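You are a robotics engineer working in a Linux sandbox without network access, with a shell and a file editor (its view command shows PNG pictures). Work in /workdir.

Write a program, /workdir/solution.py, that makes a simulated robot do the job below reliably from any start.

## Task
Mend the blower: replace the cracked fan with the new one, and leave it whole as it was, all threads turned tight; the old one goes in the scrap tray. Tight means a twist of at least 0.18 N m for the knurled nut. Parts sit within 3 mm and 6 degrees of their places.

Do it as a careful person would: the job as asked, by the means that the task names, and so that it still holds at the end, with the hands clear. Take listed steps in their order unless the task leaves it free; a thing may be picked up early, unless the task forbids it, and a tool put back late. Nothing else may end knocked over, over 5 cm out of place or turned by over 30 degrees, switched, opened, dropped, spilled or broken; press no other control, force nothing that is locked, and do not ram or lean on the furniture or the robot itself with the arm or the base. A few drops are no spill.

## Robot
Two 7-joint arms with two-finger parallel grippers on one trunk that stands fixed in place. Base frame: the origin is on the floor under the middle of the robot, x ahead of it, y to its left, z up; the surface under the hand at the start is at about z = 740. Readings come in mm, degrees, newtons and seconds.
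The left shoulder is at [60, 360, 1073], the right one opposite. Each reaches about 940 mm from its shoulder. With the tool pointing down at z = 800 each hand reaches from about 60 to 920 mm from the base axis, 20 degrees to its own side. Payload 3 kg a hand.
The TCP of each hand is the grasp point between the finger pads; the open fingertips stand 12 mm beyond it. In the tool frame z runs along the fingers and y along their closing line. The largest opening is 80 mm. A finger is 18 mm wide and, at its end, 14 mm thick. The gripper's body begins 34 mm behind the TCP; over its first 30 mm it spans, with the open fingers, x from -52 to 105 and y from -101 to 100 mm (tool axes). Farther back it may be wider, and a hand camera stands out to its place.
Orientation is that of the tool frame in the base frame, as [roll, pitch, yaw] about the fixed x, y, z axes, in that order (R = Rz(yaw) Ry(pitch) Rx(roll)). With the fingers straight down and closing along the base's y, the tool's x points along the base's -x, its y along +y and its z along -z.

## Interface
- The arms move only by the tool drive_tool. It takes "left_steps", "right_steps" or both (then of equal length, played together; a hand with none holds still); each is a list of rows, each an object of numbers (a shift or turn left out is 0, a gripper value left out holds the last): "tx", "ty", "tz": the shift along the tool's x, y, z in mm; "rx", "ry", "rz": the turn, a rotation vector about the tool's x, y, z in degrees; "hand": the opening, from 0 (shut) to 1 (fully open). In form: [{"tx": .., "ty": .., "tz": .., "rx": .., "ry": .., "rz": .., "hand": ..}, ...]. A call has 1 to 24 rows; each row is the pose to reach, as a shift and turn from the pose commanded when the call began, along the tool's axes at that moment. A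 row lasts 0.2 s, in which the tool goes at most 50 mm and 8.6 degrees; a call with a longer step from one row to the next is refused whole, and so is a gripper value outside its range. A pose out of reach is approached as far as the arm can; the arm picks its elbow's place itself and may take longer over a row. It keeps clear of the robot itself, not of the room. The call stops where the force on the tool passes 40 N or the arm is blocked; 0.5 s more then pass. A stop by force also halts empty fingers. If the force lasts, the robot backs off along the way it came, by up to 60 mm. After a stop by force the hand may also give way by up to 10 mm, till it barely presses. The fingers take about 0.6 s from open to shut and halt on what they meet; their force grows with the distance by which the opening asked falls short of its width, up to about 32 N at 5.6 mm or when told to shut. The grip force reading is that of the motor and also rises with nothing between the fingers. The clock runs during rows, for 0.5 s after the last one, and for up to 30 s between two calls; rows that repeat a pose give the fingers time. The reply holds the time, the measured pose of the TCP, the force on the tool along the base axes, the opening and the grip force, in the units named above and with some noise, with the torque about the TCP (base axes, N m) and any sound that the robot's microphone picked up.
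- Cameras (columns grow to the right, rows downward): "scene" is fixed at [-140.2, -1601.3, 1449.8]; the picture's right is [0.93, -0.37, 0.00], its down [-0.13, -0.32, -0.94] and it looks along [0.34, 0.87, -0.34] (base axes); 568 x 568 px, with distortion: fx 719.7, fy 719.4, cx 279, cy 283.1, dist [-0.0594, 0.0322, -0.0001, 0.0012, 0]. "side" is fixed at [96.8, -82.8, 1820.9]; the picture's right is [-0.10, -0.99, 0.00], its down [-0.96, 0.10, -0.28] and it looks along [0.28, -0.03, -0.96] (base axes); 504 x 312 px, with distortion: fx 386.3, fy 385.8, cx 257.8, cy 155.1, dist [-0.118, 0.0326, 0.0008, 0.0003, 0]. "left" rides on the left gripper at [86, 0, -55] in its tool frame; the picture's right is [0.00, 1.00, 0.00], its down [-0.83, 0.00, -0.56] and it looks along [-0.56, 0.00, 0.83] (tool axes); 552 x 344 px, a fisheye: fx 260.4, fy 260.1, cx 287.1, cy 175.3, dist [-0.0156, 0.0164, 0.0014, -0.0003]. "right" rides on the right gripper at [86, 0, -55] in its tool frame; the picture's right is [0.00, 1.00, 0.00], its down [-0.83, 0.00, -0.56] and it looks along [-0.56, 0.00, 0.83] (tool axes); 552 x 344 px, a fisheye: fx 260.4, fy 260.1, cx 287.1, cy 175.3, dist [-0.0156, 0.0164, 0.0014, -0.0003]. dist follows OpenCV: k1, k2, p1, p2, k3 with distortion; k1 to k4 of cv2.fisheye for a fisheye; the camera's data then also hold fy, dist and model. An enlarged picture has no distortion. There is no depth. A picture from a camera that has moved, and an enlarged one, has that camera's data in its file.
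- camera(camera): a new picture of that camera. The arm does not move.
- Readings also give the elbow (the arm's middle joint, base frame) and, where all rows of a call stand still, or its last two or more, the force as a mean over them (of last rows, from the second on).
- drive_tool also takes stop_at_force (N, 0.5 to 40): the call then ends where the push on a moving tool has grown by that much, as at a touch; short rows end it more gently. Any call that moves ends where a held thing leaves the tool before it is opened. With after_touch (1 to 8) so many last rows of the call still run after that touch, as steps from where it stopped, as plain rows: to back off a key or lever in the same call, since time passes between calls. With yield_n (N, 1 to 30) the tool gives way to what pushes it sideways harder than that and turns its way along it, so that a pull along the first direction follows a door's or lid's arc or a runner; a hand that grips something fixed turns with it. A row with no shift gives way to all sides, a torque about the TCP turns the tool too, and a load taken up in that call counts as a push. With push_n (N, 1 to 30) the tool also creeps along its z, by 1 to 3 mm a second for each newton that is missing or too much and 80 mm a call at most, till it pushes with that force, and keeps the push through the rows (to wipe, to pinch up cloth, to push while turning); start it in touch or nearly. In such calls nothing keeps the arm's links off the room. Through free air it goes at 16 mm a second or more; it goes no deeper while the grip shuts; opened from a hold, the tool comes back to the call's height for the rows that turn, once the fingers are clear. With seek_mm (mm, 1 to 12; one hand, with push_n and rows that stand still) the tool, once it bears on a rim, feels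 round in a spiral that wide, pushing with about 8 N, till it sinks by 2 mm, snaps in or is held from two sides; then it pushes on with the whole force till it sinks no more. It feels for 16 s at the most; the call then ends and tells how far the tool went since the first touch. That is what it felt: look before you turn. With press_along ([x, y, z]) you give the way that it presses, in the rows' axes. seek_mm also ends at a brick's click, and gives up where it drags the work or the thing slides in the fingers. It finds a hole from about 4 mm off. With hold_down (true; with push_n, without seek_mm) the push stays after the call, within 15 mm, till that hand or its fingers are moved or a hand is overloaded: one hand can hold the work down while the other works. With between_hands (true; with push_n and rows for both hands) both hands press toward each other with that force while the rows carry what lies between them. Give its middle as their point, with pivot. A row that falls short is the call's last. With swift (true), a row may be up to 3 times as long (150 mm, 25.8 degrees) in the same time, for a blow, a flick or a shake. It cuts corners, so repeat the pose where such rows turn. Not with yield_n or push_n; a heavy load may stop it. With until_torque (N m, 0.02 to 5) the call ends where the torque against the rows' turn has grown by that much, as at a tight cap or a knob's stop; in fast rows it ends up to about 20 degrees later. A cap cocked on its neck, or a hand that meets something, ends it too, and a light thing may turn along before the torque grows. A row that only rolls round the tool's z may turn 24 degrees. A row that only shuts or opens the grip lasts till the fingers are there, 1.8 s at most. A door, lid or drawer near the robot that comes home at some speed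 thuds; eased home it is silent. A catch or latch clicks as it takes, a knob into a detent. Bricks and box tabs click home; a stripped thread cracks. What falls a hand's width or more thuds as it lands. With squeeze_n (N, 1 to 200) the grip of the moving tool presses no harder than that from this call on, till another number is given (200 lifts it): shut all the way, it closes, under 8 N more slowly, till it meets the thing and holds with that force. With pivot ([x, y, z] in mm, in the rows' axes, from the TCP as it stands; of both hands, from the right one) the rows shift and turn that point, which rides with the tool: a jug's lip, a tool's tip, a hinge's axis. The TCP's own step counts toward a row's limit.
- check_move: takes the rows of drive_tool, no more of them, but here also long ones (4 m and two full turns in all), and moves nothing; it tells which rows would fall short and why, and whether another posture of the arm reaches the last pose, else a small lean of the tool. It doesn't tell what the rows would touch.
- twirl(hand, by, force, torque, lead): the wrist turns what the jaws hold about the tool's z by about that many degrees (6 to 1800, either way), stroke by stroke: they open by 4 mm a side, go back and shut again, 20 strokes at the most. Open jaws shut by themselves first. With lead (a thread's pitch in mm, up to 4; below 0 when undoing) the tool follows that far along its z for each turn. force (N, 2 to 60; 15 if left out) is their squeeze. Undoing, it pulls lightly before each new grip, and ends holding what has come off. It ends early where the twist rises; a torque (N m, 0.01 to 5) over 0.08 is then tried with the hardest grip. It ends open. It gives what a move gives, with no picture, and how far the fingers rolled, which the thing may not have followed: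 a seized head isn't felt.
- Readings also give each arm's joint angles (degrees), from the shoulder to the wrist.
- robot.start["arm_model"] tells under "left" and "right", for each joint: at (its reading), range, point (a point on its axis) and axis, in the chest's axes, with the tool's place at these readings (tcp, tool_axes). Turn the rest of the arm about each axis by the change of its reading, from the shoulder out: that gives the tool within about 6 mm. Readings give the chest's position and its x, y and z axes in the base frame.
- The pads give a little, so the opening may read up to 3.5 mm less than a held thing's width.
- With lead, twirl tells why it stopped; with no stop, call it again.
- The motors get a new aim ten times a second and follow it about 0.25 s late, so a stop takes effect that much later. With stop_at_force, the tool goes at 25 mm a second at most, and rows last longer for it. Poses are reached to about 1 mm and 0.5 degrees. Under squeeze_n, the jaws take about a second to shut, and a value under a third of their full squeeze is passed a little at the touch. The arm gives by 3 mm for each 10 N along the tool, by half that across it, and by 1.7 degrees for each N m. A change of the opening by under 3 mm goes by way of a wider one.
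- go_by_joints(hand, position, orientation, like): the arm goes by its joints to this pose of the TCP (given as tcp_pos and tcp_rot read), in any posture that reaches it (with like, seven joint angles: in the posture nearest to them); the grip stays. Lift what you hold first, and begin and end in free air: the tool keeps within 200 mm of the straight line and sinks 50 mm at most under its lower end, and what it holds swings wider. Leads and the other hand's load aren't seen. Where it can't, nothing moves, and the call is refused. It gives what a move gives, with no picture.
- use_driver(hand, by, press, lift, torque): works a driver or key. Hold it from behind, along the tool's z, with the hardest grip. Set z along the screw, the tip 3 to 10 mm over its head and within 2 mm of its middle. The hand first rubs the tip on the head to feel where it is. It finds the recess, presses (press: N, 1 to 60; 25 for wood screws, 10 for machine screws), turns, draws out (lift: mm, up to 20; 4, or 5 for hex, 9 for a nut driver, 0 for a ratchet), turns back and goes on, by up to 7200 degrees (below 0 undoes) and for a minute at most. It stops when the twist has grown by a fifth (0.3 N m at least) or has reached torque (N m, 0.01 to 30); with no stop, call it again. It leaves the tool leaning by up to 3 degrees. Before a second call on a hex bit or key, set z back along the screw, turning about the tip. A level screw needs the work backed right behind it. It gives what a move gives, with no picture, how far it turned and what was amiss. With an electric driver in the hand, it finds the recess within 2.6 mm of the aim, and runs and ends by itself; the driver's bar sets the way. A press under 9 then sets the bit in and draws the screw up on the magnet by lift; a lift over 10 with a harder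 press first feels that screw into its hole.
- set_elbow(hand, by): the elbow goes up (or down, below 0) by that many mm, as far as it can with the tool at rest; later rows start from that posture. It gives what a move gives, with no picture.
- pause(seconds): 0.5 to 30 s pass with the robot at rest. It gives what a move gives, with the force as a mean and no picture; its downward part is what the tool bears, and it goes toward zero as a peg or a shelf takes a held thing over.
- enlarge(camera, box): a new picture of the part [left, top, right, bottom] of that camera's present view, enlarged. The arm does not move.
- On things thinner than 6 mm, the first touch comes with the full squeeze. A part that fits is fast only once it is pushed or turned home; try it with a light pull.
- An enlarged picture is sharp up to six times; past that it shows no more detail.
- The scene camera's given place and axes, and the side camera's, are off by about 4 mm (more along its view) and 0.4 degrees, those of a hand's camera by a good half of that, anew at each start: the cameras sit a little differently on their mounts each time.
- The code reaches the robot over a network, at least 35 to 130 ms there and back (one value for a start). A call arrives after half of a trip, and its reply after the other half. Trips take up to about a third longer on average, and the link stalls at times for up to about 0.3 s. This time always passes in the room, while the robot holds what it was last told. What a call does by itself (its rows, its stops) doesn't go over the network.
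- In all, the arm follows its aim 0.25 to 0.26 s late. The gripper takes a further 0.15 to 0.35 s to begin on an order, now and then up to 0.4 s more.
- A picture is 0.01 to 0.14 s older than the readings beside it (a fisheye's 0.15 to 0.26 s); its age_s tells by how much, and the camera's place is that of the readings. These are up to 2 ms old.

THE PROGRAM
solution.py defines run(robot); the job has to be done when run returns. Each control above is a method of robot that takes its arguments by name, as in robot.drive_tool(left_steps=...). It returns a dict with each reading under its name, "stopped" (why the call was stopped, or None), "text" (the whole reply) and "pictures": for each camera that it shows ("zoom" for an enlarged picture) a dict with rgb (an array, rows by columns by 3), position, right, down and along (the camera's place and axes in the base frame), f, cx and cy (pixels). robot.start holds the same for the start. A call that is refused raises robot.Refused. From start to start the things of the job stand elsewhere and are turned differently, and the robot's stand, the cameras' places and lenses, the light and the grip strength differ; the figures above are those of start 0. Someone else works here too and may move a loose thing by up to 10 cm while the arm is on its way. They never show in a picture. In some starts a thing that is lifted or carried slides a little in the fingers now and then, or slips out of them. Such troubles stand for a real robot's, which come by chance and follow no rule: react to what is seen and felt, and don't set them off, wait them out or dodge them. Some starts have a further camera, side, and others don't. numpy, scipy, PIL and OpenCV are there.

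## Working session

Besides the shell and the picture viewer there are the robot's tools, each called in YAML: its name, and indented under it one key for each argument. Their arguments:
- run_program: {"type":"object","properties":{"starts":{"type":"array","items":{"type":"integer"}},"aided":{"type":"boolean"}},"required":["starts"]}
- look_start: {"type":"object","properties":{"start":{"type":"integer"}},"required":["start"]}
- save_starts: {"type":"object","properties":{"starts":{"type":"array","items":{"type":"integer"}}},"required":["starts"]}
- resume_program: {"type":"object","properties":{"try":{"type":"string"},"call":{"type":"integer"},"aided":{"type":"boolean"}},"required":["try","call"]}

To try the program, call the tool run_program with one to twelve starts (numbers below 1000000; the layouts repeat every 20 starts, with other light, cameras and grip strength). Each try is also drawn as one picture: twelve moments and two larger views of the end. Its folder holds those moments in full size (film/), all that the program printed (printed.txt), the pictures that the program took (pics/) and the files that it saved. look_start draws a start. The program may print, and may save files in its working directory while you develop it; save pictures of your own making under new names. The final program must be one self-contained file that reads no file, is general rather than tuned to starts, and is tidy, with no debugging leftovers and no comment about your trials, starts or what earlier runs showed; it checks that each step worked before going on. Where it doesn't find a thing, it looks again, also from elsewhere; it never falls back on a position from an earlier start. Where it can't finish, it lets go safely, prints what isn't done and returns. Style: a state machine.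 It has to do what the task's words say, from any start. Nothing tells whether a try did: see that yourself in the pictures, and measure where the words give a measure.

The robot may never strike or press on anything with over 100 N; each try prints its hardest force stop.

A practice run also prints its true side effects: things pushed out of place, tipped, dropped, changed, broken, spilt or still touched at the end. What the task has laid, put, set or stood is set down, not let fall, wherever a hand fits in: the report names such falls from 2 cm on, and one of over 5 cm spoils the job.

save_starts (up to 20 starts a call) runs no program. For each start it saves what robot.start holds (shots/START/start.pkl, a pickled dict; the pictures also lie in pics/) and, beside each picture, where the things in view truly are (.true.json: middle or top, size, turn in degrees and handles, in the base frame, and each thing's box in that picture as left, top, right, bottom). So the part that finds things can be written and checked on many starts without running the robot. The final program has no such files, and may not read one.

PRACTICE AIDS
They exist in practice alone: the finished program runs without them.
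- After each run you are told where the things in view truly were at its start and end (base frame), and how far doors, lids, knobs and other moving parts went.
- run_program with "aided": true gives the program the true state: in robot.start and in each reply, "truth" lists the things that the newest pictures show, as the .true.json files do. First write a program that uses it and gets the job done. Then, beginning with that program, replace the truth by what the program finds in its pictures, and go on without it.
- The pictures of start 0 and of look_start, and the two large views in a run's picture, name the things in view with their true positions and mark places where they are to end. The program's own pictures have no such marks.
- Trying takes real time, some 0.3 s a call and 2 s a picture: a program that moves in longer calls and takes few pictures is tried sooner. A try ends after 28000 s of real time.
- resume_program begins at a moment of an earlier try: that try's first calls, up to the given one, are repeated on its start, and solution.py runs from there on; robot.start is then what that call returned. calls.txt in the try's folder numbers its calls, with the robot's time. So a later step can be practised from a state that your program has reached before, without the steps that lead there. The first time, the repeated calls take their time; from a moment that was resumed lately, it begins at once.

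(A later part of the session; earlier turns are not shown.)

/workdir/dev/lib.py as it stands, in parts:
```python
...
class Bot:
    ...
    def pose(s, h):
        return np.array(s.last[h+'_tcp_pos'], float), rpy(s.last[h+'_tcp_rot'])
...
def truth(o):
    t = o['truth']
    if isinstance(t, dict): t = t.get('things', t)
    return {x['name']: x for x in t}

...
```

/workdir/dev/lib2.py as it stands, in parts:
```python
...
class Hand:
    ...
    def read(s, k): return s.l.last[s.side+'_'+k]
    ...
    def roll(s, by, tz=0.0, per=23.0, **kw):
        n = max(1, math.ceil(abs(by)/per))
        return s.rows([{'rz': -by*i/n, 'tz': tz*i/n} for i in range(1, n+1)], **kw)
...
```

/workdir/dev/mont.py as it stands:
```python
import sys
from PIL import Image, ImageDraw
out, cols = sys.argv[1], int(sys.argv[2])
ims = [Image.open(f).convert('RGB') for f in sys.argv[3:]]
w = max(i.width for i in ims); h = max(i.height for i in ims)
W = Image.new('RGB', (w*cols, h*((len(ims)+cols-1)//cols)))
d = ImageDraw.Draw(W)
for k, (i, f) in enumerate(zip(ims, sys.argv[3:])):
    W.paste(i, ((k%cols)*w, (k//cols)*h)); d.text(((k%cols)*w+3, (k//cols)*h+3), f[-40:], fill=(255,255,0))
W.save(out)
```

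```bash
mkdir -p /workdir/src; cd /workdir; df -h . | tail -1; cat > src/a_head.py <<'E'
"""Mend the blower: exchange its cracked fan for the new one.

The left hand takes the guard and the new fan, the right hand the nut and the
cracked fan. Everything is found with the hand cameras. Lengths are in mm,
angles in degrees, places in the base frame.
"""
import math
from collections import Counter, namedtuple

import cv2
import numpy as np
from scipy import ndimage, optimize, signal
from scipy.spatial.transform import Rotation

UP = np.array([0.0, 0.0, 1.0])
BENCH_Z = 740.0
RIM_Z = BENCH_Z + 112.0
TRAY_FLOOR_Z = BENCH_Z + 4.0
TRAY_RIM_Z = BENCH_Z + 30.0
TRAY_SIDE = 220.0

# A round part is placed by the middle of its top face.
#   circles: its edges as (radius, height over the top), the plainest first
#   seat:    height of its top on the blower
#   grip:    height of the TCP over its top when it is held
#   width:   diameter where it is held
Shape = namedtuple('Shape', 'name circles radius height seat grip width')

HOUSING = Shape('housing', ((92.5, 0), (89.0, 0)), 100.0, 112.0, RIM_Z, None, None)
GUARD = Shape('guard', ((97.0, -16), (88.5, -16), (73.5, -16), (70.5, -16), (56.5, -16), (53.5, -16),
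                        (39.5, -16), (36.5, -16), (19.0, 0)), 97.0, 29.0, RIM_Z + 20.0, -1.2, 42.0)
NUT = Shape('nut', ((14.7, 0), (5.25, 0), (4.25, -1.0)), 15.0, 14.0, RIM_Z - 6.0, 0.7, 29.0)
NEW_FAN = Shape('new fan', ((20.7, 0), (5.5, 0), (4.2, -1.3)), 82.0, 36.0, RIM_Z - 20.0, 0.0, 41.0)
OLD_FAN = NEW_FAN._replace(name='cracked fan')

Pose = namedtuple('Pose', 'top axis support')


def turned(axis, angle):
    return Rotation.from_euler(axis, angle, degrees=True).as_matrix()


def wrapped(angle, period=360.0):
    return (angle + period / 2) % period - period / 2


def at_height(point, z):
    return np.array([point[0], point[1], z], float)


def apart(a, b):
    """Level distance between two points."""
    return math.hypot(a[0] - b[0], a[1] - b[1])


def angle_between(a, b):
    return math.degrees(math.acos(min(1.0, float(np.dot(a, b)))))


def frame_about(axis):
    """The least turn that takes the vertical to this axis."""
    hinge = np.cross(UP, axis)
    return Rotation.from_rotvec(hinge / np.sinc(math.acos(min(1.0, axis[2])) / math.pi)).as_matrix()

E
cat > src/b_vision.py <<'E'

# ---------------------------------------------------------------- pictures

class View:
    """A picture of a hand camera, with the tool's pose and opening at that time.

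    `mount` corrects the camera's given place: a shift and a turn in tool axes.
    """

    def __init__(self, picture, tcp, tool, opening, mount):
        self.picture, self.tcp, self.tool, self.opening, self.mount = picture, tcp, tool, opening, mount
        self.image = picture['rgb'].astype(np.float32)

    def project(self, points, mount=None):
        mount = self.mount if mount is None else mount
        lens = self.picture
        axes = np.array([lens['right'], lens['down'], lens['along']]).T
        axes = Rotation.from_rotvec(self.tool @ mount[3:], degrees=True).as_matrix() @ axes
        x, y, z = np.moveaxis((points - lens['position'] - self.tool @ mount[:3]) @ axes, -1, 0)
        if lens.get('model') == 'fisheye':
            off_axis = np.hypot(x, y) + 1e-9
            angle = np.arctan2(off_axis, z)
            scale = angle * np.polyval([*lens['dist'][::-1], 1.0], angle ** 2) / off_axis
        else:
            scale = 1.0 / np.maximum(z, 1e-3)
        return np.stack([lens['cx'] + lens['f'] * scale * x,
                         lens['cy'] + lens.get('fy', lens['f']) * scale * y], -1)

    def sample(self, points):
        """Colours at a 2-d array of points, and which of them the picture shows."""
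        pixels = self.project(points).astype(np.float32)
        colours = cv2.remap(self.image, pixels[..., 0], pixels[..., 1], cv2.INTER_LINEAR)
        rows, columns = self.image.shape[:2]
        inside = ((pixels > 1) & (pixels < (columns - 2, rows - 2))).all(-1)
        return colours, inside

    def clear_of_hand(self, points):
        """Which points neither the fingers nor the gripper's body hide."""
        eye = (np.array(self.picture['position']) - self.tcp) @ self.tool
        ray = (points - self.picture['position']) @ self.tool
        crossing = eye + ray * ((12.0 - eye[0]) / np.minimum(ray[..., :1], -1e-6))
        beside, behind = np.abs(crossing[..., 1]), crossing[..., 2]
        return (behind > 18) | ((beside < self.opening / 2 - 8) & (behind > -22))

    def tints(self, points):
        """Masks of the colours in the job, judged against the bench's green."""
        red, green, blue = np.moveaxis(self.image + 2, -1, 0)
        bench = (green > 1.15 * red) & (green > 1.03 * blue) & (green > 40)
        usual = np.median(self.image[bench] + 2, 0) if bench.sum() > 500 else np.array([100.0, 140.0, 125.0])
        colours, seen = self.sample(points)
        seen &= self.clear_of_hand(points) & (colours.max(-1) > 12)
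        red, green, blue = np.moveaxis(np.log((colours + 2) / usual), -1, 0)
        warm, cool = red - green, blue - green
        masks = {'green': (np.abs(warm) < 0.16) & (np.abs(cool) < 0.13),
                 'white': (warm > 0.18) & (warm < 0.55) & (cool > -0.05) & (green > 0.15),
                 'tan': (warm > 0.25) & (warm < 0.65) & (cool < -0.08) & (cool > -0.5),
                 'brass': (warm > 0.45) & (cool < -0.5),
                 'red': (warm > 0.7) & (cool > -0.25)}
        return {'seen': seen, **{name: mask & seen for name, mask in masks.items()}}


def square(half, cell):
    """x and y of the cells of a square about the origin."""
    steps = np.arange(-math.ceil(half / cell), math.ceil(half / cell) + 1) * cell
    return np.meshgrid(steps, steps, indexing='ij')


def plane(origin, half, cell, axis=UP):
    """Points of a square about origin, at right angles to axis."""
    x, y = square(half, cell)
    frame = frame_about(axis)
    return origin + x[..., None] * frame[:, 0] + y[..., None] * frame[:, 1]


def correlate(field, kernel):
    return signal.fftconvolve(field, kernel[::-1, ::-1], 'same')


def peak(scores, points, origin, reach):
    """The best score within reach of origin, and its index."""
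    scores = np.where(np.linalg.norm(points - origin, axis=-1) <= reach, scores, -np.inf)
    index = np.unravel_index(np.argmax(scores), scores.shape)
    return float(scores[index]), index


def vote_circles(view, shape, top, axis, reach, cell):
    """Where, within reach of top and in its plane, edges run as the shape's circles do."""
    level = shape.circles[0][1]
    radii = [radius for radius, height in shape.circles if height == level]
    origin = top + level * axis
    points = plane(origin, reach + max(radii) + 4 * cell, cell, axis)
    colours, inside = view.sample(points)
    shades = cv2.GaussianBlur(np.log(colours + 15), (0, 0), 0.7)
    slope = np.gradient(shades, axis=0) + 1j * np.gradient(shades, axis=1)
    edges = (slope ** 2).sum(-1) / ((np.abs(slope) ** 2).sum(-1) + 0.03 ** 2)
    edges *= ndimage.binary_erosion(inside, iterations=3)
    x, y = square(max(radii) + 3 * cell, cell)
    rings = sum(np.exp(-((np.hypot(x, y) - radius) / cell) ** 2) / math.sqrt(radius) for radius in radii)
    votes = correlate(edges, rings / rings.sum() * np.exp(-2j * np.arctan2(y, x))).real
    score, index = peak(votes, points, origin, reach)
    return Pose(points[index] - level * axis, axis, score)


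def circle_points(shape, top, axis):
    """Points all round the shape's circles, and the outward direction at each."""
    frame = frame_about(axis)
    points, outward = [], []
    for radius, height in shape.circles:
        angles = np.linspace(0, 2 * math.pi, round(16 * math.sqrt(radius)), endpoint=False)
        outward.append(np.outer(np.cos(angles), frame[:, 0]) + np.outer(np.sin(angles), frame[:, 1]))
        points.append(top + height * axis + radius * outward[-1])
    return np.concatenate(points), np.concatenate(outward)


def trace_edges(view, points, outward, window):
    """The edge nearest to each point: its pixel, the mm per pixel across it, and whether there is one."""
    step = window / 10
    offsets = np.arange(-13, 14) * step
    colours, inside = view.sample(points[:, None] + offsets[:, None] * outward[:, None])
    slope = np.linalg.norm(ndimage.gaussian_filter1d(np.log(colours + 15), 1.5, axis=1, order=1), axis=-1)
    crest = (slope >= np.roll(slope, 1, 1)) & (slope > np.roll(slope, -1, 1)) & (np.abs(offsets) <= window)
    merit = crest * slope * np.exp(-(offsets / window) ** 2)
    best = np.clip(merit.argmax(1), 1, len(offsets) - 2)
    before, height, after = (slope[np.arange(len(points)), best + k] for k in (-1, 0, 1))
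    between = np.clip(0.5 * (after - before) / np.maximum(2 * height - before - after, 1e-9), -0.5, 0.5)
    edge = points + (offsets[best] + step * between)[:, None] * outward
    pixels = view.project(edge)
    along = view.project(edge + 0.1 * np.cross(np.cross(outward[0], outward[1]), outward)) - pixels
    across = along[:, ::-1] * (1, -1)
    across /= ((view.project(edge + 0.1 * outward) - pixels) * across).sum(1, keepdims=True) / 0.1
    found = inside.all(1) & crest.any(1) & (height > 0.004) & (height > 1.5 * np.median(slope, 1))
    return pixels, across, found


def fit_circles(views, shape, pose, slack, calibrate=False):
    """Refine a pose on the edges in the views.

    slack is how far it may be off: sideways, in height and in tilt. With
    calibrate the camera's mount is refined too, for which the views must differ.
    """
    sideways, height, tilt = slack
    spread = np.array([sideways, sideways, height, tilt, tilt] + [3.0 * calibrate] * 3 + [0.3 * calibrate] * 3)
    free = spread > 0
    mount, first_mount = views[0].mount, views[0].mount.copy()

    def unpack(values):
        change = np.zeros(11)
        change[free] = values * spread[free]
        axis = Rotation.from_rotvec([*change[3:5], 0], degrees=True).apply(pose.axis)
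        return pose.top + change[:3], axis, first_mount + change[5:]

    def misses(values, traces):
        top, axis, trial_mount = unpack(values)
        points = circle_points(shape, top, axis)[0]
        return np.concatenate([((pixels - view.project(points, trial_mount)) * across).sum(1)[found]
                               for view, (pixels, across, found) in zip(views, traces)])

    def cost(values, traces):
        miss = misses(values, traces) / 0.3
        weight = math.sqrt(60.0 * len(views) / max(len(miss), 1))
        return np.concatenate([weight * np.sign(miss) * np.sqrt(np.log1p(miss ** 2)), values])

    values = np.zeros(free.sum())
    for window in (1.6, 1.1, 0.8):
        top, axis, mount[:] = unpack(values)
        points, outward = circle_points(shape, top, axis)
        traces = [trace_edges(view, points, outward, window) for view in views]
        values = optimize.least_squares(cost, values, args=(traces,), x_scale='jac', ftol=1e-4).x
    top, axis, mount[:] = unpack(values)
    return Pose(top, axis, (np.abs(misses(values, traces)) < 0.35).sum() / (len(points) * len(views)))


def blade_waves(mask, cell):
    """How strongly a mask repeats three times round each cell; the phase gives the blades' turn."""
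    x, y = square(75, cell)
    band = (np.hypot(x, y) > 30) & (np.hypot(x, y) < 70)
    return correlate(mask.astype(float), band * np.exp(3j * np.arctan2(y, x)) / band.sum())


def find_fan(view, tint, top, reach):
    """A three-bladed thing of this tint: its pose, and the turn of its blades."""
    cell = 2.5
    blades = top - 24.0 * UP
    points = plane(blades, reach + 110, cell)
    tints = view.tints(points)
    radius = np.hypot(*square(105, cell))
    hub, around = radius < 18, (radius > 90) & (radius < 105)
    own = tints[tint]
    ground = tints['green'] if tint == 'white' else tints['seen'] & ~own
    contrast = own.astype(float) - ground
    waves = blade_waves(contrast, cell)
    scores = (np.abs(waves) + 0.15 * correlate(contrast, hub / hub.sum())
              - 0.3 * correlate(contrast, around / around.sum()))
    score, index = peak(scores, points, blades, reach)
    return Pose(at_height(points[index], top[2]), UP, score), math.degrees(np.angle(waves[index])) / 3


def find_nut(view, top, reach):
    """A brass patch of the nut's size."""
    cell = 1.5
    middle = top - NUT.height / 2 * UP
    points = plane(middle, reach + 35, cell)
    brass = view.tints(points)['brass'].astype(float)
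    radius = np.hypot(*square(32, cell))
    inner, outer = radius < 15, (radius > 24) & (radius < 32)
    score, index = peak(correlate(brass, inner / inner.sum() - outer / outer.sum()), points, middle, reach)
    return Pose(at_height(points[index], top[2]), UP, score)


def find_tray(view, near, reach):
    """The red square of the scrap tray: the middle of its rim, and its turn."""
    cell = 3.0
    near = at_height(near, TRAY_RIM_Z)
    points = plane(near, reach + TRAY_SIDE, cell)
    tints = view.tints(points)
    contrast = tints['red'].astype(float) - tints['green']
    x, y = square(0.8 * TRAY_SIDE, cell)
    best = (-np.inf, None, None)
    for turn in range(0, 90, 5):
        spun = (x + 1j * y) * np.exp(-1j * math.radians(turn))
        out = np.maximum(np.abs(spun.real), np.abs(spun.imag)) - TRAY_SIDE / 2
        kernel = (out < 0).astype(float) - ((out >= 0) & (out < 15))
        score, index = peak(correlate(contrast, kernel / np.abs(kernel).sum()), points, near, reach)
        if score > best[0]:
            best = (score, points[index], turn)
    return Pose(best[1], UP, best[0]), best[2]

E
cat > dev/vis.py <<'E'
import pickle, sys, time, glob
exec(open('/workdir/src/a_head.py').read()); exec(open('/workdir/src/b_vision.py').read())
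from PIL import Image
np.set_printoptions(precision=2, suppress=True, linewidth=200)
CAMT=np.array([86.,0,-55]); a=math.atan2(0.56,0.83)
CAMR=np.array([[0,1,0],[-math.cos(a),0,-math.sin(a)],[-math.sin(a),0,math.cos(a)]]).T
def tool_of(p):
    R=np.array([p['right'],p['down'],p['along']]).T@CAMR.T
    return np.array(p['position'])-R@CAMT, R
def old(path, z='', opening=80, mount=None):
    p=pickle.load(open(path+'.pkl','rb')); tcp,R=tool_of(p)
    if z: p=pickle.load(open(path+z+'.pkl','rb'))
    return View(p,tcp,R,opening,np.zeros(6) if mount is None else mount)
def draw(view, shape, pose, name=None, scale=1):
    im=cv2.resize(view.picture['rgb'],None,fx=scale,fy=scale,interpolation=cv2.INTER_CUBIC)
    if pose is not None:
        for u,v in (view.project(circle_points(shape,pose.top,pose.axis)[0])+0.5)*scale-0.5:
            if abs(u)<5000 and abs(v)<5000: cv2.circle(im,(int(round(u)),int(round(v))),1,(255,0,255),-1)
    if name: Image.fromarray(im).save('/workdir/pics/'+name+'.png')
    return im
E
cat > dev/t1.py <<'E'
exec(open('/workdir/dev/vis.py').read())
for s in [21,22,23,24,25,26,27,28,29,30,34,35]:
    T=pickle.load(open(f'runs/012_start{s}/truth.pkl','rb'))
    for h in ['left','right']:
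        p=pickle.load(open(f'runs/012_start{s}/survey_{h}.pkl','rb'))['pictures'][h]
        v=View(p,*tool_of(p),80,np.zeros(6)); t=time.time()
        g=vote_circles(v,GUARD,np.array([520,0,872.]),UP,400,2.0)
        g2=vote_circles(v,GUARD._replace(circles=GUARD.circles[:2]),np.array([520,0,872.]),UP,400,2.5)
        line='%d %5s guard %s %.2f | %s %.2f'%(s,h,(g.top-T['fan guard']['centre'])[:2],g.support,(g2.top-T['fan guard']['centre'])[:2],g2.support)
        f,yaw=find_fan(v,'white',np.array([520,250,776.]),450)
        line+=' fan %s %.2f %.0f'%((f.top-T['fan']['handles'][0])[:2],f.support,wrapped(yaw-T['fan']['yaw'],120))
        f,yaw=find_tray(v,np.array([520,-300,776.]),400)
        line+=' tray %s %.2f %.0f'%((f.top-T['scrap tray']['centre'])[:2],f.support,wrapped(yaw-T['scrap tray']['yaw'],90))
        print(line,'%.1fs'%(time.time()-t))
E
python3 dev/t1.py
```

```text
/dev/vda        252G  1.7G   80G   3% /
21  left guard [-1.  2.] 0.42 | [-2.5  4.5] 0.74 fan [-2.5 -1. ] 1.01 10 tray [ 6. 22.] 0.79 -1 1.6s
21 right guard [ -1. -10.] 0.47 | [  0.  -10.5] 0.82 fan [-5.  -8.5] 0.82 16 tray [-3. -5.] 0.94 -1 1.4s
22  left guard [1. 2.] 0.46 | [2. 4.] 0.77 fan [ 3.  -3.5] 1.02 10 tray [1. 6.] 0.83 0 1.4s
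22 right guard [-3.  0.] 0.47 | [-3. -6.] 0.80 fan [-4.5  9. ] 0.77 17 tray [-2.  0.] 0.92 0 1.3s
23  left guard [-1. -6.] 0.43 | [-5. -1.] 0.72 fan [ 4.5 -5.5] 0.97 11 tray [-1. 22.] 0.81 -2 1.4s
23 right guard [-3.  2.] 0.32 | [-150. -321.] 0.62 fan [-65.5   9.5] 0.41 -7 tray [-4.  1.] 0.92 -2 1.4s
24  left guard [0. 3.] 0.42 | [0. 2.] 0.71 fan [-0.5  1. ] 1.02 10 tray [ 5. 27.] 0.83 0 1.4s
24 right guard [-2. -3.] 0.45 | [-2.5 -8. ] 0.82 fan [-3.   3.5] 0.84 14 tray [-1. -3.] 0.93 0 1.4s
25  left guard [-5.  1.] 0.45 | [-5.5  6. ] 0.80 fan [-1. -3.] 0.97 11 tray [-9. -5.] 0.76 -2 1.3s
25 right guard [ 1. -3.] 0.43 | [-0.5 -1.5] 0.79 fan [-6.   4.5] 0.71 18 tray [-3. -2.] 0.93 -2 1.3s
26  left guard [-1.  1.] 0.47 | [-1.  8.] 0.82 fan [ 1.5 -2. ] 1.02 10 tray [ 2. -5.] 0.78 0 1.2s
26 right guard [-3. -3.] 0.40 | [-3.5 -4.5] 0.72 fan [-3.5  0.5] 0.88 13 tray [-4.  1.] 0.93 0 1.4s
27  left guard [  3. -12.] 0.49 | [  3.5 -12.5] 0.78 fan [  3. -10.] 0.99 10 tray [ -5. -31.] 0.69 3 1.5s
27 right guard [-1. -4.] 0.42 | [-1.5 -2.5] 0.71 fan [-2.  0.] 0.94 12 tray [ 1. -1.] 0.91 -2 1.5s
28  left guard [ 0. -3.] 0.48 | [-1.5  1.5] 0.77 fan [ 5. -2.] 0.82 10 tray [-5. -1.] 0.48 2 1.3s
28 right guard [-2. -3.] 0.45 | [-4.  -8.5] 0.81 fan [-217.5 -484.5] 0.31 -11 tray [-2. -4.] 0.91 2 1.5s
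29  left guard [-1.  0.] 0.47 | [-1.  6.] 0.79 fan [-1.  -2.5] 1.02 10 tray [ 2. -4.] 0.79 -4 1.4s
29 right guard [-1. -4.] 0.40 | [-1.  -6.5] 0.79 fan [-6.  0.] 0.92 13 tray [-1. -1.] 0.94 1 1.4s
30  left guard [2. 2.] 0.51 | [3. 9.] 0.80 fan [ 1.5 -2. ] 1.01 11 tray [11. 32.] 0.77 4 1.5s
30 right guard [2. 0.] 0.41 | [ 0.5 -1. ] 0.71 fan [-1.  8.] 0.93 13 tray [2. 5.] 0.92 -1 1.5s
34  left guard [-2.  2.] 0.44 | [-1.5  3.5] 0.73 fan [-0.5 -5. ] 0.99 10 tray [-11.  24.] 0.40 -2 1.4s
34 right guard [-4. -4.] 0.48 | [-6.5 -9. ] 0.83 fan [-10.5  -5. ] 0.78 12 tray [-8. -3.] 0.91 -2 1.5s
35  left guard [-2. -2.] 0.49 | [-3.  5.] 0.81 fan [3.5 0. ] 0.80 12 tray [-6. -3.] 0.77 0 1.4s
35 right guard [0. 0.] 0.49 | [-0.5  0. ] 0.74 fan [-4.  12.5] 0.46 23 tray [0. 3.] 0.93 0 1.5s
```

```bash
cd /workdir; cat > dev/t2.py <<'E'
exec(open('/workdir/dev/vis.py').read())
H=np.array([418.,-18,0])
def loc(v,shape,near,cell,reach,dzs=(0,),slack=(3,3,0)):
    best=max((vote_circles(v,shape,near+dz*UP,UP,reach,cell) for dz in dzs),key=lambda p:p.support)
    return best,fit_circles([v],shape,best,slack)
cases=[('runs/003_start0/top','z',GUARD,H+872*UP),('runs/003_start0/obl','z',GUARD,H+872*UP),('runs/010_start0/guardobl','z',GUARD,np.array([679,-520,769.])),
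('runs/010_start0/end','z',GUARD,H+872*UP),('runs/005_start0/obl','',HOUSING,H+852*UP),('runs/005_start0/obl','z',NUT,H+846*UP),('runs/009_start0/fanobl','zz',NEW_FAN,np.array([408,233,776.])),
('runs/009_start0/fanheld','',HOUSING,H+852*UP),('runs/010_start0/guardover','',HOUSING,H+852*UP),('runs/009_start0/nutheld','',HOUSING,H+852*UP),('runs/006_start0/obl','z',NEW_FAN,H+832*UP),('runs/008_start0/nuttable','z',NUT,np.array([570,-263,754.])),
('runs/009_start0/fanheld','z',NEW_FAN,None),('runs/009_start0/nutheld','z',NUT,None),('runs/010_start0/guardover','z',GUARD,None),('runs/008_start0/oldgrip','z',NEW_FAN,None)]
ims=[]
for k,(f,z,shape,near) in enumerate(cases):
    v=old(f,z); t=time.time(); held=near is None
    if held: near=v.tcp-shape.grip*UP
    b,p=loc(v,shape,near,0.8 if shape.circles[0][0]>50 else 0.4,12,range(-6,7,2),(3,3,5*held))
    print(f,z,'vote',b.top-near,'%.2f'%b.support,'fit',p.top-near,p.axis*57.3,'%.2f'%p.support,'%.1fs'%(time.time()-t))
    draw(v,shape,p,'c%02d'%k)
E
python3 dev/t2.py; python3 dev/mont.py pics/m3.png 4 pics/c[01]?.png
```

```text
runs/003_start0/top z vote [ 0.8  0.  -4. ] 0.69 fit [ 0.49  0.09 -3.38] [ 0.   0.  57.3] 0.59 1.4s
runs/003_start0/obl z vote [ 0.8 -0.8 -2. ] 0.66 fit [ 0.57 -1.19 -2.18] [ 0.   0.  57.3] 0.38 1.3s
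runs/010_start0/guardobl z vote [0. 0. 0.] 0.72 fit [-0.39  0.05  0.3 ] [ 0.   0.  57.3] 0.49 1.2s
runs/010_start0/end z vote [-2.4 -0.8  0. ] 0.59 fit [-2.11 -0.58  0.01] [ 0.   0.  57.3] 0.40 1.2s
runs/005_start0/obl  vote [-0.8 -0.8  0. ] 0.67 fit [-0.36 -0.41 -0.36] [ 0.   0.  57.3] 0.35 0.9s
runs/005_start0/obl z vote [-0.4  0.4  0. ] 0.75 fit [-0.35  0.14 -0.13] [ 0.   0.  57.3] 0.89 0.3s
runs/009_start0/fanobl zz vote [ 0.8 -0.8  0. ] 0.71 fit [ 0.59 -0.82  0.43] [ 0.   0.  57.3] 0.92 0.3s
runs/009_start0/fanheld  vote [ 0.  -1.6 -2. ] 0.56 fit [-0.06 -1.5  -1.16] [ 0.   0.  57.3] 0.41 1.0s
runs/010_start0/guardover  vote [-2.4  0.   0. ] 0.42 fit [-2.9  -0.26 -0.73] [ 0.   0.  57.3] 0.33 0.8s
runs/009_start0/nutheld  vote [-3.2  0.   0. ] 0.67 fit [-2.38  0.36 -0.69] [ 0.   0.  57.3] 0.37 0.9s
runs/006_start0/obl z vote [-0.4 -2.8  0. ] 0.74 fit [-0.78 -2.8   0.45] [ 0.   0.  57.3] 0.78 0.3s
runs/008_start0/nuttable z vote [0. 0. 0.] 0.85 fit [ 0.2  -0.2  -0.16] [ 0.   0.  57.3] 0.95 0.2s
runs/009_start0/fanheld z vote [ 2.  -1.2  0. ] 0.60 fit [ 1.61 -0.85  0.35] [ 0.15 -0.11 57.3 ] 0.92 0.3s
runs/009_start0/nutheld z vote [-0.4 -1.6  0. ] 0.85 fit [ 0.08 -0.47  0.77] [ 0.05  0.02 57.3 ] 0.90 0.2s
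runs/010_start0/guardover z vote [-1.6  0.   2. ] 0.35 fit [-1.85  0.48  1.56] [-0.59  0.35 57.3 ] 0.38 1.3s
runs/008_start0/oldgrip z vote [-3.6  0.4 -2. ] 0.62 fit [-3.08  0.5  -2.28] [-0.47  0.26 57.3 ] 0.69 0.3s
```

View /workdir/pics/m3.png

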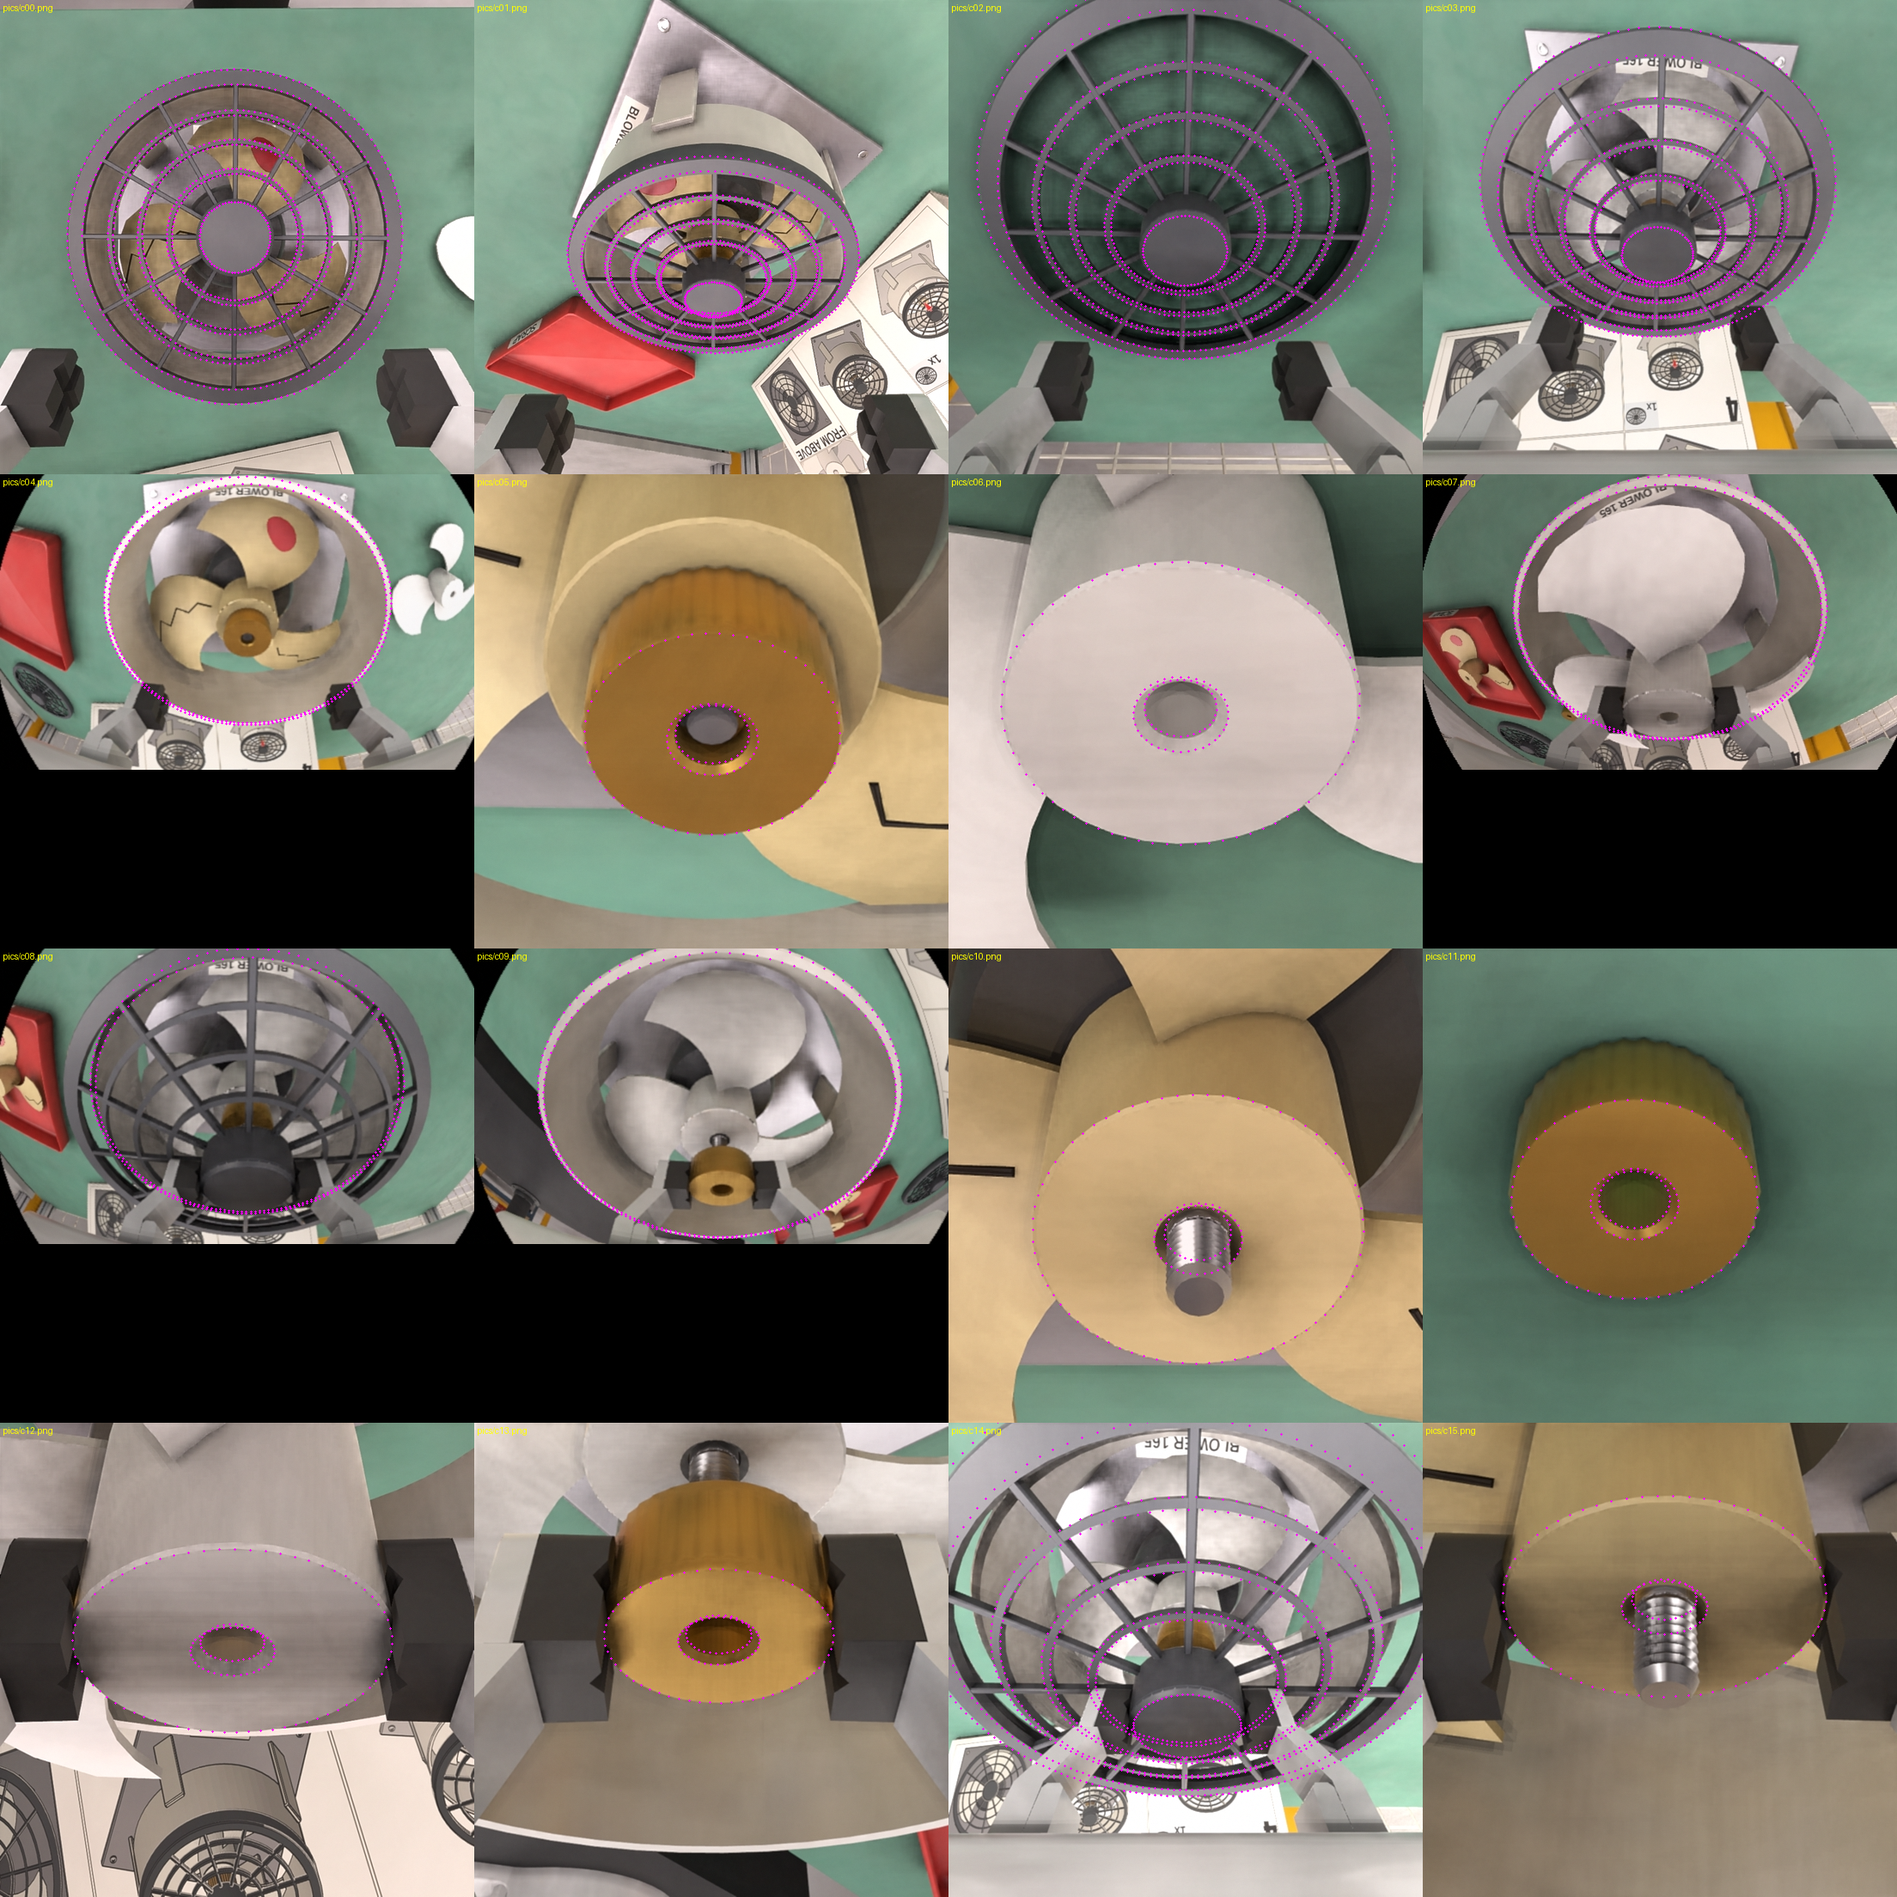

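```bash
cd /workdir; cat > src/c_arm.py <<'E'

# ---------------------------------------------------------------- arms

class Trouble(Exception):
    """A step has not worked."""


class Dropped(Trouble):
    """A part has left the fingers."""


class Part:
    """What is known of a part: where its top was last seen, and its turn about its axis."""

    def __init__(self, shape):
        self.shape, self.top, self.turn = shape, None, 0.0


class Link:
    """The robot, its newest readings and the sounds heard."""

    def __init__(self, robot):
        self.robot, self.readings, self.sounds = robot, robot.start, []

    def act(self, control, **arguments):
        try:
            self.readings = getattr(self.robot, control)(**arguments)
        except self.robot.Refused as refusal:
            raise Trouble(f'{control} was refused: {refusal}') from refusal
        self.sounds.append(str(self.readings.get('heard') or ''))
        return self.readings


def tool_axes(yaw, pitch):
    """The tool pointing down, turned by yaw and leaning about its closing line by pitch."""
    return turned('z', yaw) @ np.diag([-1.0, 1.0, -1.0]) @ turned('y', pitch)


class Arm:
    """One arm with its gripper and camera. Yaw counts on past a half turn, as the wrist does."""

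    def __init__(self, link, side):
        self.link, self.side = link, side
        self.sign = 1 if side == 'left' else -1
        self.shoulder = np.array([60.0, 360.0 * self.sign, 1073.0])
        self.mount, self.calibrated = np.zeros(6), False
        self.full_view = None
        self.held = None

    def reading(self, name):
        return self.link.readings[f'{self.side}_{name}']

    @property
    def tcp(self):
        return np.array(self.reading('tcp_pos'), float)

    @property
    def axes(self):
        return turned('xyz', self.reading('tcp_rot'))

    @property
    def opening(self):
        return self.reading('gripper_width')

    @property
    def pitch(self):
        return math.degrees(math.atan2(self.axes[2, 0], -self.axes[2, 2]))

    @property
    def yaw(self):
        roughly = self.bearing(self.tcp) + self.sign * self.reading('joint angles')[6]
        return roughly + wrapped(math.degrees(math.atan2(-self.axes[0, 1], self.axes[1, 1])) - roughly)

    def bearing(self, place):
        return math.degrees(math.atan2(place[1] - self.shoulder[1], place[0] - self.shoulder[0]))

    def yaw_range(self, place):
        """The yaws that the wrist takes with ease at a place."""
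        middle = self.bearing(place) - 45.0 * self.sign
        return middle - 145.0, middle + 145.0

    def drive(self, rows, **options):
        """Play rows; tells whether they ran to their end."""
        reply = self.link.act('drive_tool', **{f'{self.side}_steps': rows}, **options)
        if self.held and self.opening < self.held.shape.width - 12:
            part, self.held = self.held, None
            part.top = at_height(self.tcp, BENCH_Z + part.shape.height)
            raise Dropped(f'the {part.shape.name} has left the fingers')
        return not reply['stopped']

    def follow(self, poses, opening=None, **options):
        """Pass through (place, axes) poses, a row each."""
        place, axes = self.tcp, self.axes
        for first in range(0, len(poses), 24):
            rows = []
            for target, target_axes in poses[first:first + 24]:
                step = [*(axes.T @ (target - place)), *Rotation.from_matrix(axes.T @ target_axes).as_rotvec(degrees=True)]
                rows.append(dict(zip(('tx', 'ty', 'tz', 'rx', 'ry', 'rz'), map(float, step))))
            if opening is not None:
                rows[0]['hand'] = opening / 80.0
            if not self.drive(rows, **options):
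                return False
            place, axes = target, target_axes
        return True

    def move(self, to, yaw=None, pitch=0.0, pace=30.0, opening=None):
        """Go straight to a pose through free air, starting and ending softly."""
        start, first_yaw, first_pitch = self.tcp, self.yaw, self.pitch
        yaw = first_yaw if yaw is None else yaw
        count = math.ceil(max(np.linalg.norm(to - start) / pace,
                              math.hypot(yaw - first_yaw, pitch - first_pitch) / 5.5, 0.1))
        shares = [t * t * (3 - 2 * t) for t in np.arange(1, count + 1) / count]
        poses = [(start + share * (to - start), tool_axes(first_yaw + share * (yaw - first_yaw),
                                                          first_pitch + share * (pitch - first_pitch)))
                 for share in shares]
        if not self.follow(poses + poses[-1:] * (1 < count < 24), opening):
            raise Trouble(f"the {self.side} hand was stopped: {self.link.readings['stopped']}")
        if np.linalg.norm(self.tcp - to) > 12 or abs(self.yaw - yaw) > 6:
            raise Trouble(f'the {self.side} hand fell short of its aim')

    def settle(self, to, yaw=None, pitch=0.0, within=0.7):
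        """Move, then correct what is left over."""
        yaw = self.yaw if yaw is None else yaw
        for _ in range(5):
            if np.linalg.norm(self.tcp - to) < within and math.hypot(self.yaw - yaw, self.pitch - pitch) < 1.0:
                break
            self.move(to, yaw, pitch, pace=15.0)

    def feel(self, rise, force, pace=2.5):
        """Go straight up or down; tells whether that force was met on the way."""
        count = math.ceil(abs(rise) / pace)
        poses = [(self.tcp + rise * k / count * UP, self.axes) for k in range(1, count + 1)]
        return not self.follow(poses, stop_at_force=force)

    def roll(self, yaw, rise=0.0, pace=23.0, **options):
        """Turn about the tool's own axis; tells whether it went all the way."""
        by = self.yaw - yaw
        count = min(24, max(1, math.ceil(abs(by) / pace)))
        return self.drive([{'rz': by * k / count, 'tz': -rise * k / count} for k in range(1, count + 1)], **options)

    def grip(self, part):
        self.drive([{'hand': 0.0}])
        if abs(self.opening - part.shape.width) > 3.5:
            width = self.opening
            self.release(part.shape.width + 18)
            raise Trouble(f'the fingers shut to {width:.0f} mm, which is not the {part.shape.name}')
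        self.held = part

    def release(self, opening):
        self.held = None
        self.drive([{'hand': opening / 80.0}])

    def look(self):
        picture = self.link.robot.camera(camera=self.side)['pictures'][self.side]
        self.full_view = View(picture, self.tcp, self.axes, self.opening, self.mount)
        return self.full_view

    def look_closely(self, middle, radius):
        """An enlarged view of a level disc."""
        known = self.full_view
        angles = np.linspace(0, 2 * math.pi, 24)
        outline = middle + radius * np.stack([np.cos(angles), np.sin(angles), 0 * angles], 1)
        pixels = known.project(known.tcp + (outline - self.tcp) @ self.axes @ known.tool.T)
        centre, half = (pixels.min(0) + pixels.max(0)) / 2, max(np.ptp(pixels, axis=0).max() / 2, 45)
        size = np.array(known.image.shape[1::-1])
        low, high = np.clip(centre - half, 0, size - 40), np.clip(centre + half, 40, size)
        picture = self.link.robot.enlarge(camera=self.side, box=[int(v) for v in (*low, *high)])['pictures']['zoom']
        return View(picture, self.tcp, self.axes, self.opening, self.mount)


# ---------------------------------------------------------------- bench

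class BenchMap:
    """Free bench and tall things on it, from views taken high above."""

    CELL = 5.0

    def __init__(self, views, blower, low_things):
        x, y = np.meshgrid(np.arange(100, 1050, self.CELL), np.arange(-850, 850, self.CELL), indexing='ij')
        self.points = np.stack([x, y, np.full_like(x, BENCH_Z)], -1)
        tints = [view.tints(self.points) for view in views]
        green = ndimage.binary_opening(np.any([tint['green'] for tint in tints], 0), iterations=2)
        patches, _ = ndimage.label(green)
        free = patches == 1 + np.argmax(np.bincount(patches.ravel())[1:])
        free |= ndimage.binary_closing(free)
        bench = cv2.fillConvexPoly(np.zeros(free.shape, np.uint8), cv2.convexHull(np.argwhere(free)[:, ::-1]), 1) > 0
        tall = bench & ~free & ~ndimage.binary_dilation(np.any([tint['red'] for tint in tints], 0), iterations=2)
        for middle, radius in [(blower, 150.0), *low_things]:
            tall &= self.distance(middle) > radius
        self.room = self.CELL * ndimage.distance_transform_edt(free)
        self.headroom = self.CELL * ndimage.distance_transform_edt(~ndimage.binary_opening(tall, iterations=4))

    def distance(self, place):
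        return np.linalg.norm(self.points[..., :2] - place[:2], axis=-1)

    def read(self, field, places):
        cells = np.rint((places[..., :2] - self.points[0, 0, :2]) / self.CELL).astype(int)
        return field[tuple(np.moveaxis(np.clip(cells, 0, np.array(field.shape) - 1), -1, 0))]

    def way_width(self, start, end):
        """How near a straight way comes to anything tall but the blower."""
        return self.read(self.headroom, np.linspace(start, end, 25)).min(0)

    def best_yaw(self, arm, place, blower):
        """The yaw, as near to straight ahead as may be, at which the hand is clear of tall things."""
        body = np.array([(x, y, 0) for x in np.linspace(-55, 130, 7) for y in np.linspace(-101, 101, 7)])

        def merit(yaw):
            outline = place + body @ tool_axes(yaw, 0).T
            clear = min(self.read(self.headroom, outline).min(),
                        np.linalg.norm((outline - blower)[:, :2], axis=1).min() - HOUSING.radius)
            return 10 * min(clear, 25.0) - 0.2 * abs(yaw)

        low, high = arm.yaw_range(place)
        return float(max((yaw for yaw in range(-270, 271, 15) if low <= yaw <= high), key=merit))

    def free_spot(self, arm, radius, blower, avoid):
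        """A place near the blower where this arm can lay down a thing, and pick it up again."""
        from_blower = self.distance(blower)
        margins = [3 * (self.room - radius - 40), self.headroom - 170, 2 * (from_blower - 250),
                   self.way_width(np.broadcast_to(blower, self.points.shape), self.points) - 150,
                   2 * (740 - self.distance(arm.shoulder)), 2 * (self.points[..., 0] - 280),
                   arm.sign * (self.points[..., 1] - blower[1]) - 60]
        margins += [self.distance(middle) - radius - keep for middle, keep in avoid]
        merit = 8 * sum(np.minimum(margin, 0) for margin in margins) - from_blower
        index = np.unravel_index(np.argmax(merit), merit.shape)
        if self.room[index] < radius + 5:
            raise Trouble('there is no free place on the bench')
        return self.points[index]

E
cat > dev/t3.py <<'E'
exec(open('/workdir/dev/vis.py').read()); exec(open('/workdir/src/c_arm.py').read())
for s in [21,22,23,24,25,26,27,28,29,30,34,35]:
    T=pickle.load(open(f'runs/012_start{s}/truth.pkl','rb')); vs=[]
    for h in ['left','right']:
        p=pickle.load(open(f'runs/012_start{s}/survey_{h}.pkl','rb'))['pictures'][h]
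        vs.append(View(p,*tool_of(p),80,np.zeros(6)))
    B=np.array(T['fan guard']['centre']); F=np.array(T['fan']['handles'][0]); t=time.time()
    m=BenchMap(vs,B,[(F,100)])
    L,R=Arm(None,'left'),Arm(None,'right')
    g=m.free_spot(L,97,B,[(F,150)]); n=m.free_spot(R,30,B,[])
    print(s,g,n,'dist %.0f %.0f'%(apart(g,B),apart(n,B)),'room',m.read(m.room,g),m.read(m.room,n),'head %.0f %.0f blower %.0f fan %.0f tray %.0f'%(m.read(m.headroom,g),m.read(m.headroom,n),m.read(m.headroom,B),m.read(m.headroom,F),m.read(m.headroom,np.array(T['scrap tray']['centre']))),m.best_yaw(L,g,B),m.best_yaw(R,n,B),m.best_yaw(L,F,B),'%.1fs'%(time.time()-t))
    im=np.zeros(m.room.shape+(3,),np.uint8); im[m.room>0]=(60,140,90); im[m.headroom==0]=(200,60,60)
    im[np.abs(m.distance(g)-97)<4]=255; im[m.distance(n)<15]=(255,200,0)
    Image.fromarray(im[::-1,::-1]).resize((510,285)).save(f'pics/map_{s}.png')
E
python3 dev/t3.py;  python3 dev/mont.py pics/m2.png 3 pics/map_*.png
```

```text
21 [740. 325. 740.] [ 340. -170.  740.] dist 398 251 room 170.0 75.0 head 170 325 blower 210 fan 178 tray 233 0.0 0.0 0.0 0.8s
22 [350. 260. 740.] [ 280. -180.  740.] dist 258 249 room 135.0 68.00735254367721 head 272 375 blower 201 fan 173 tray 238 0.0 0.0 0.0 0.7s
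23 [505. 170. 740.] [ 435. -195.  740.] dist 250 251 room 140.0 70.0 head 271 376 blower 150 fan 206 tray 195 0.0 0.0 0.0 0.7s
24 [685. 320. 740.] [340. -65. 740.] dist 265 253 room 138.2931668593933 70.0 head 170 315 blower 150 fan 249 tray 255 -15.0 0.0 0.0 0.6s
25 [355. 155. 740.] [ 285. -275.  740.] dist 252 250 room 138.2931668593933 70.0 head 307 389 blower 210 fan 103 tray 195 0.0 0.0 -30.0 0.6s
26 [515. 410. 740.] [ 485. -610.  740.] dist 548 479 room 140.0 71.58910531638176 head 172 170 blower 220 fan 233 tray 220 0.0 0.0 0.0 0.7s
27 [460. 320. 740.] [ 485. -650.  740.] dist 513 461 room 145.0 70.0 head 301 170 blower 165 fan 165 tray 143 0.0 0.0 0.0 0.7s
28 [505. 280. 740.] [ 435. -245.  740.] dist 252 297 room 140.0 69.6419413859206 head 272 262 blower 149 fan 102 tray 153 0.0 0.0 75.0 0.8s
29 [355. 510. 740.] [ 480. -520.  740.] dist 559 479 room 135.0 71.58910531638176 head 300 175 blower 198 fan 223 tray 252 0.0 0.0 0.0 0.5s
30 [355. 335. 740.] [ 285. -340.  740.] dist 463 251 room 140.0 65.0 head 384 315 blower 243 fan 149 tray 190 0.0 0.0 0.0 0.6s
34 [455. 555. 740.] [ 420. -165.  740.] dist 483 250 room 135.0 110.0 head 195 240 blower 150 fan 103 tray 132 0.0 0.0 30.0 0.6s
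35 [405. 140. 740.] [ 335. -350.  740.] dist 275 252 room 140.0 70.0 head 280 335 blower 199 fan 100 tray 158 0.0 0.0 -45.0 0.5s
```

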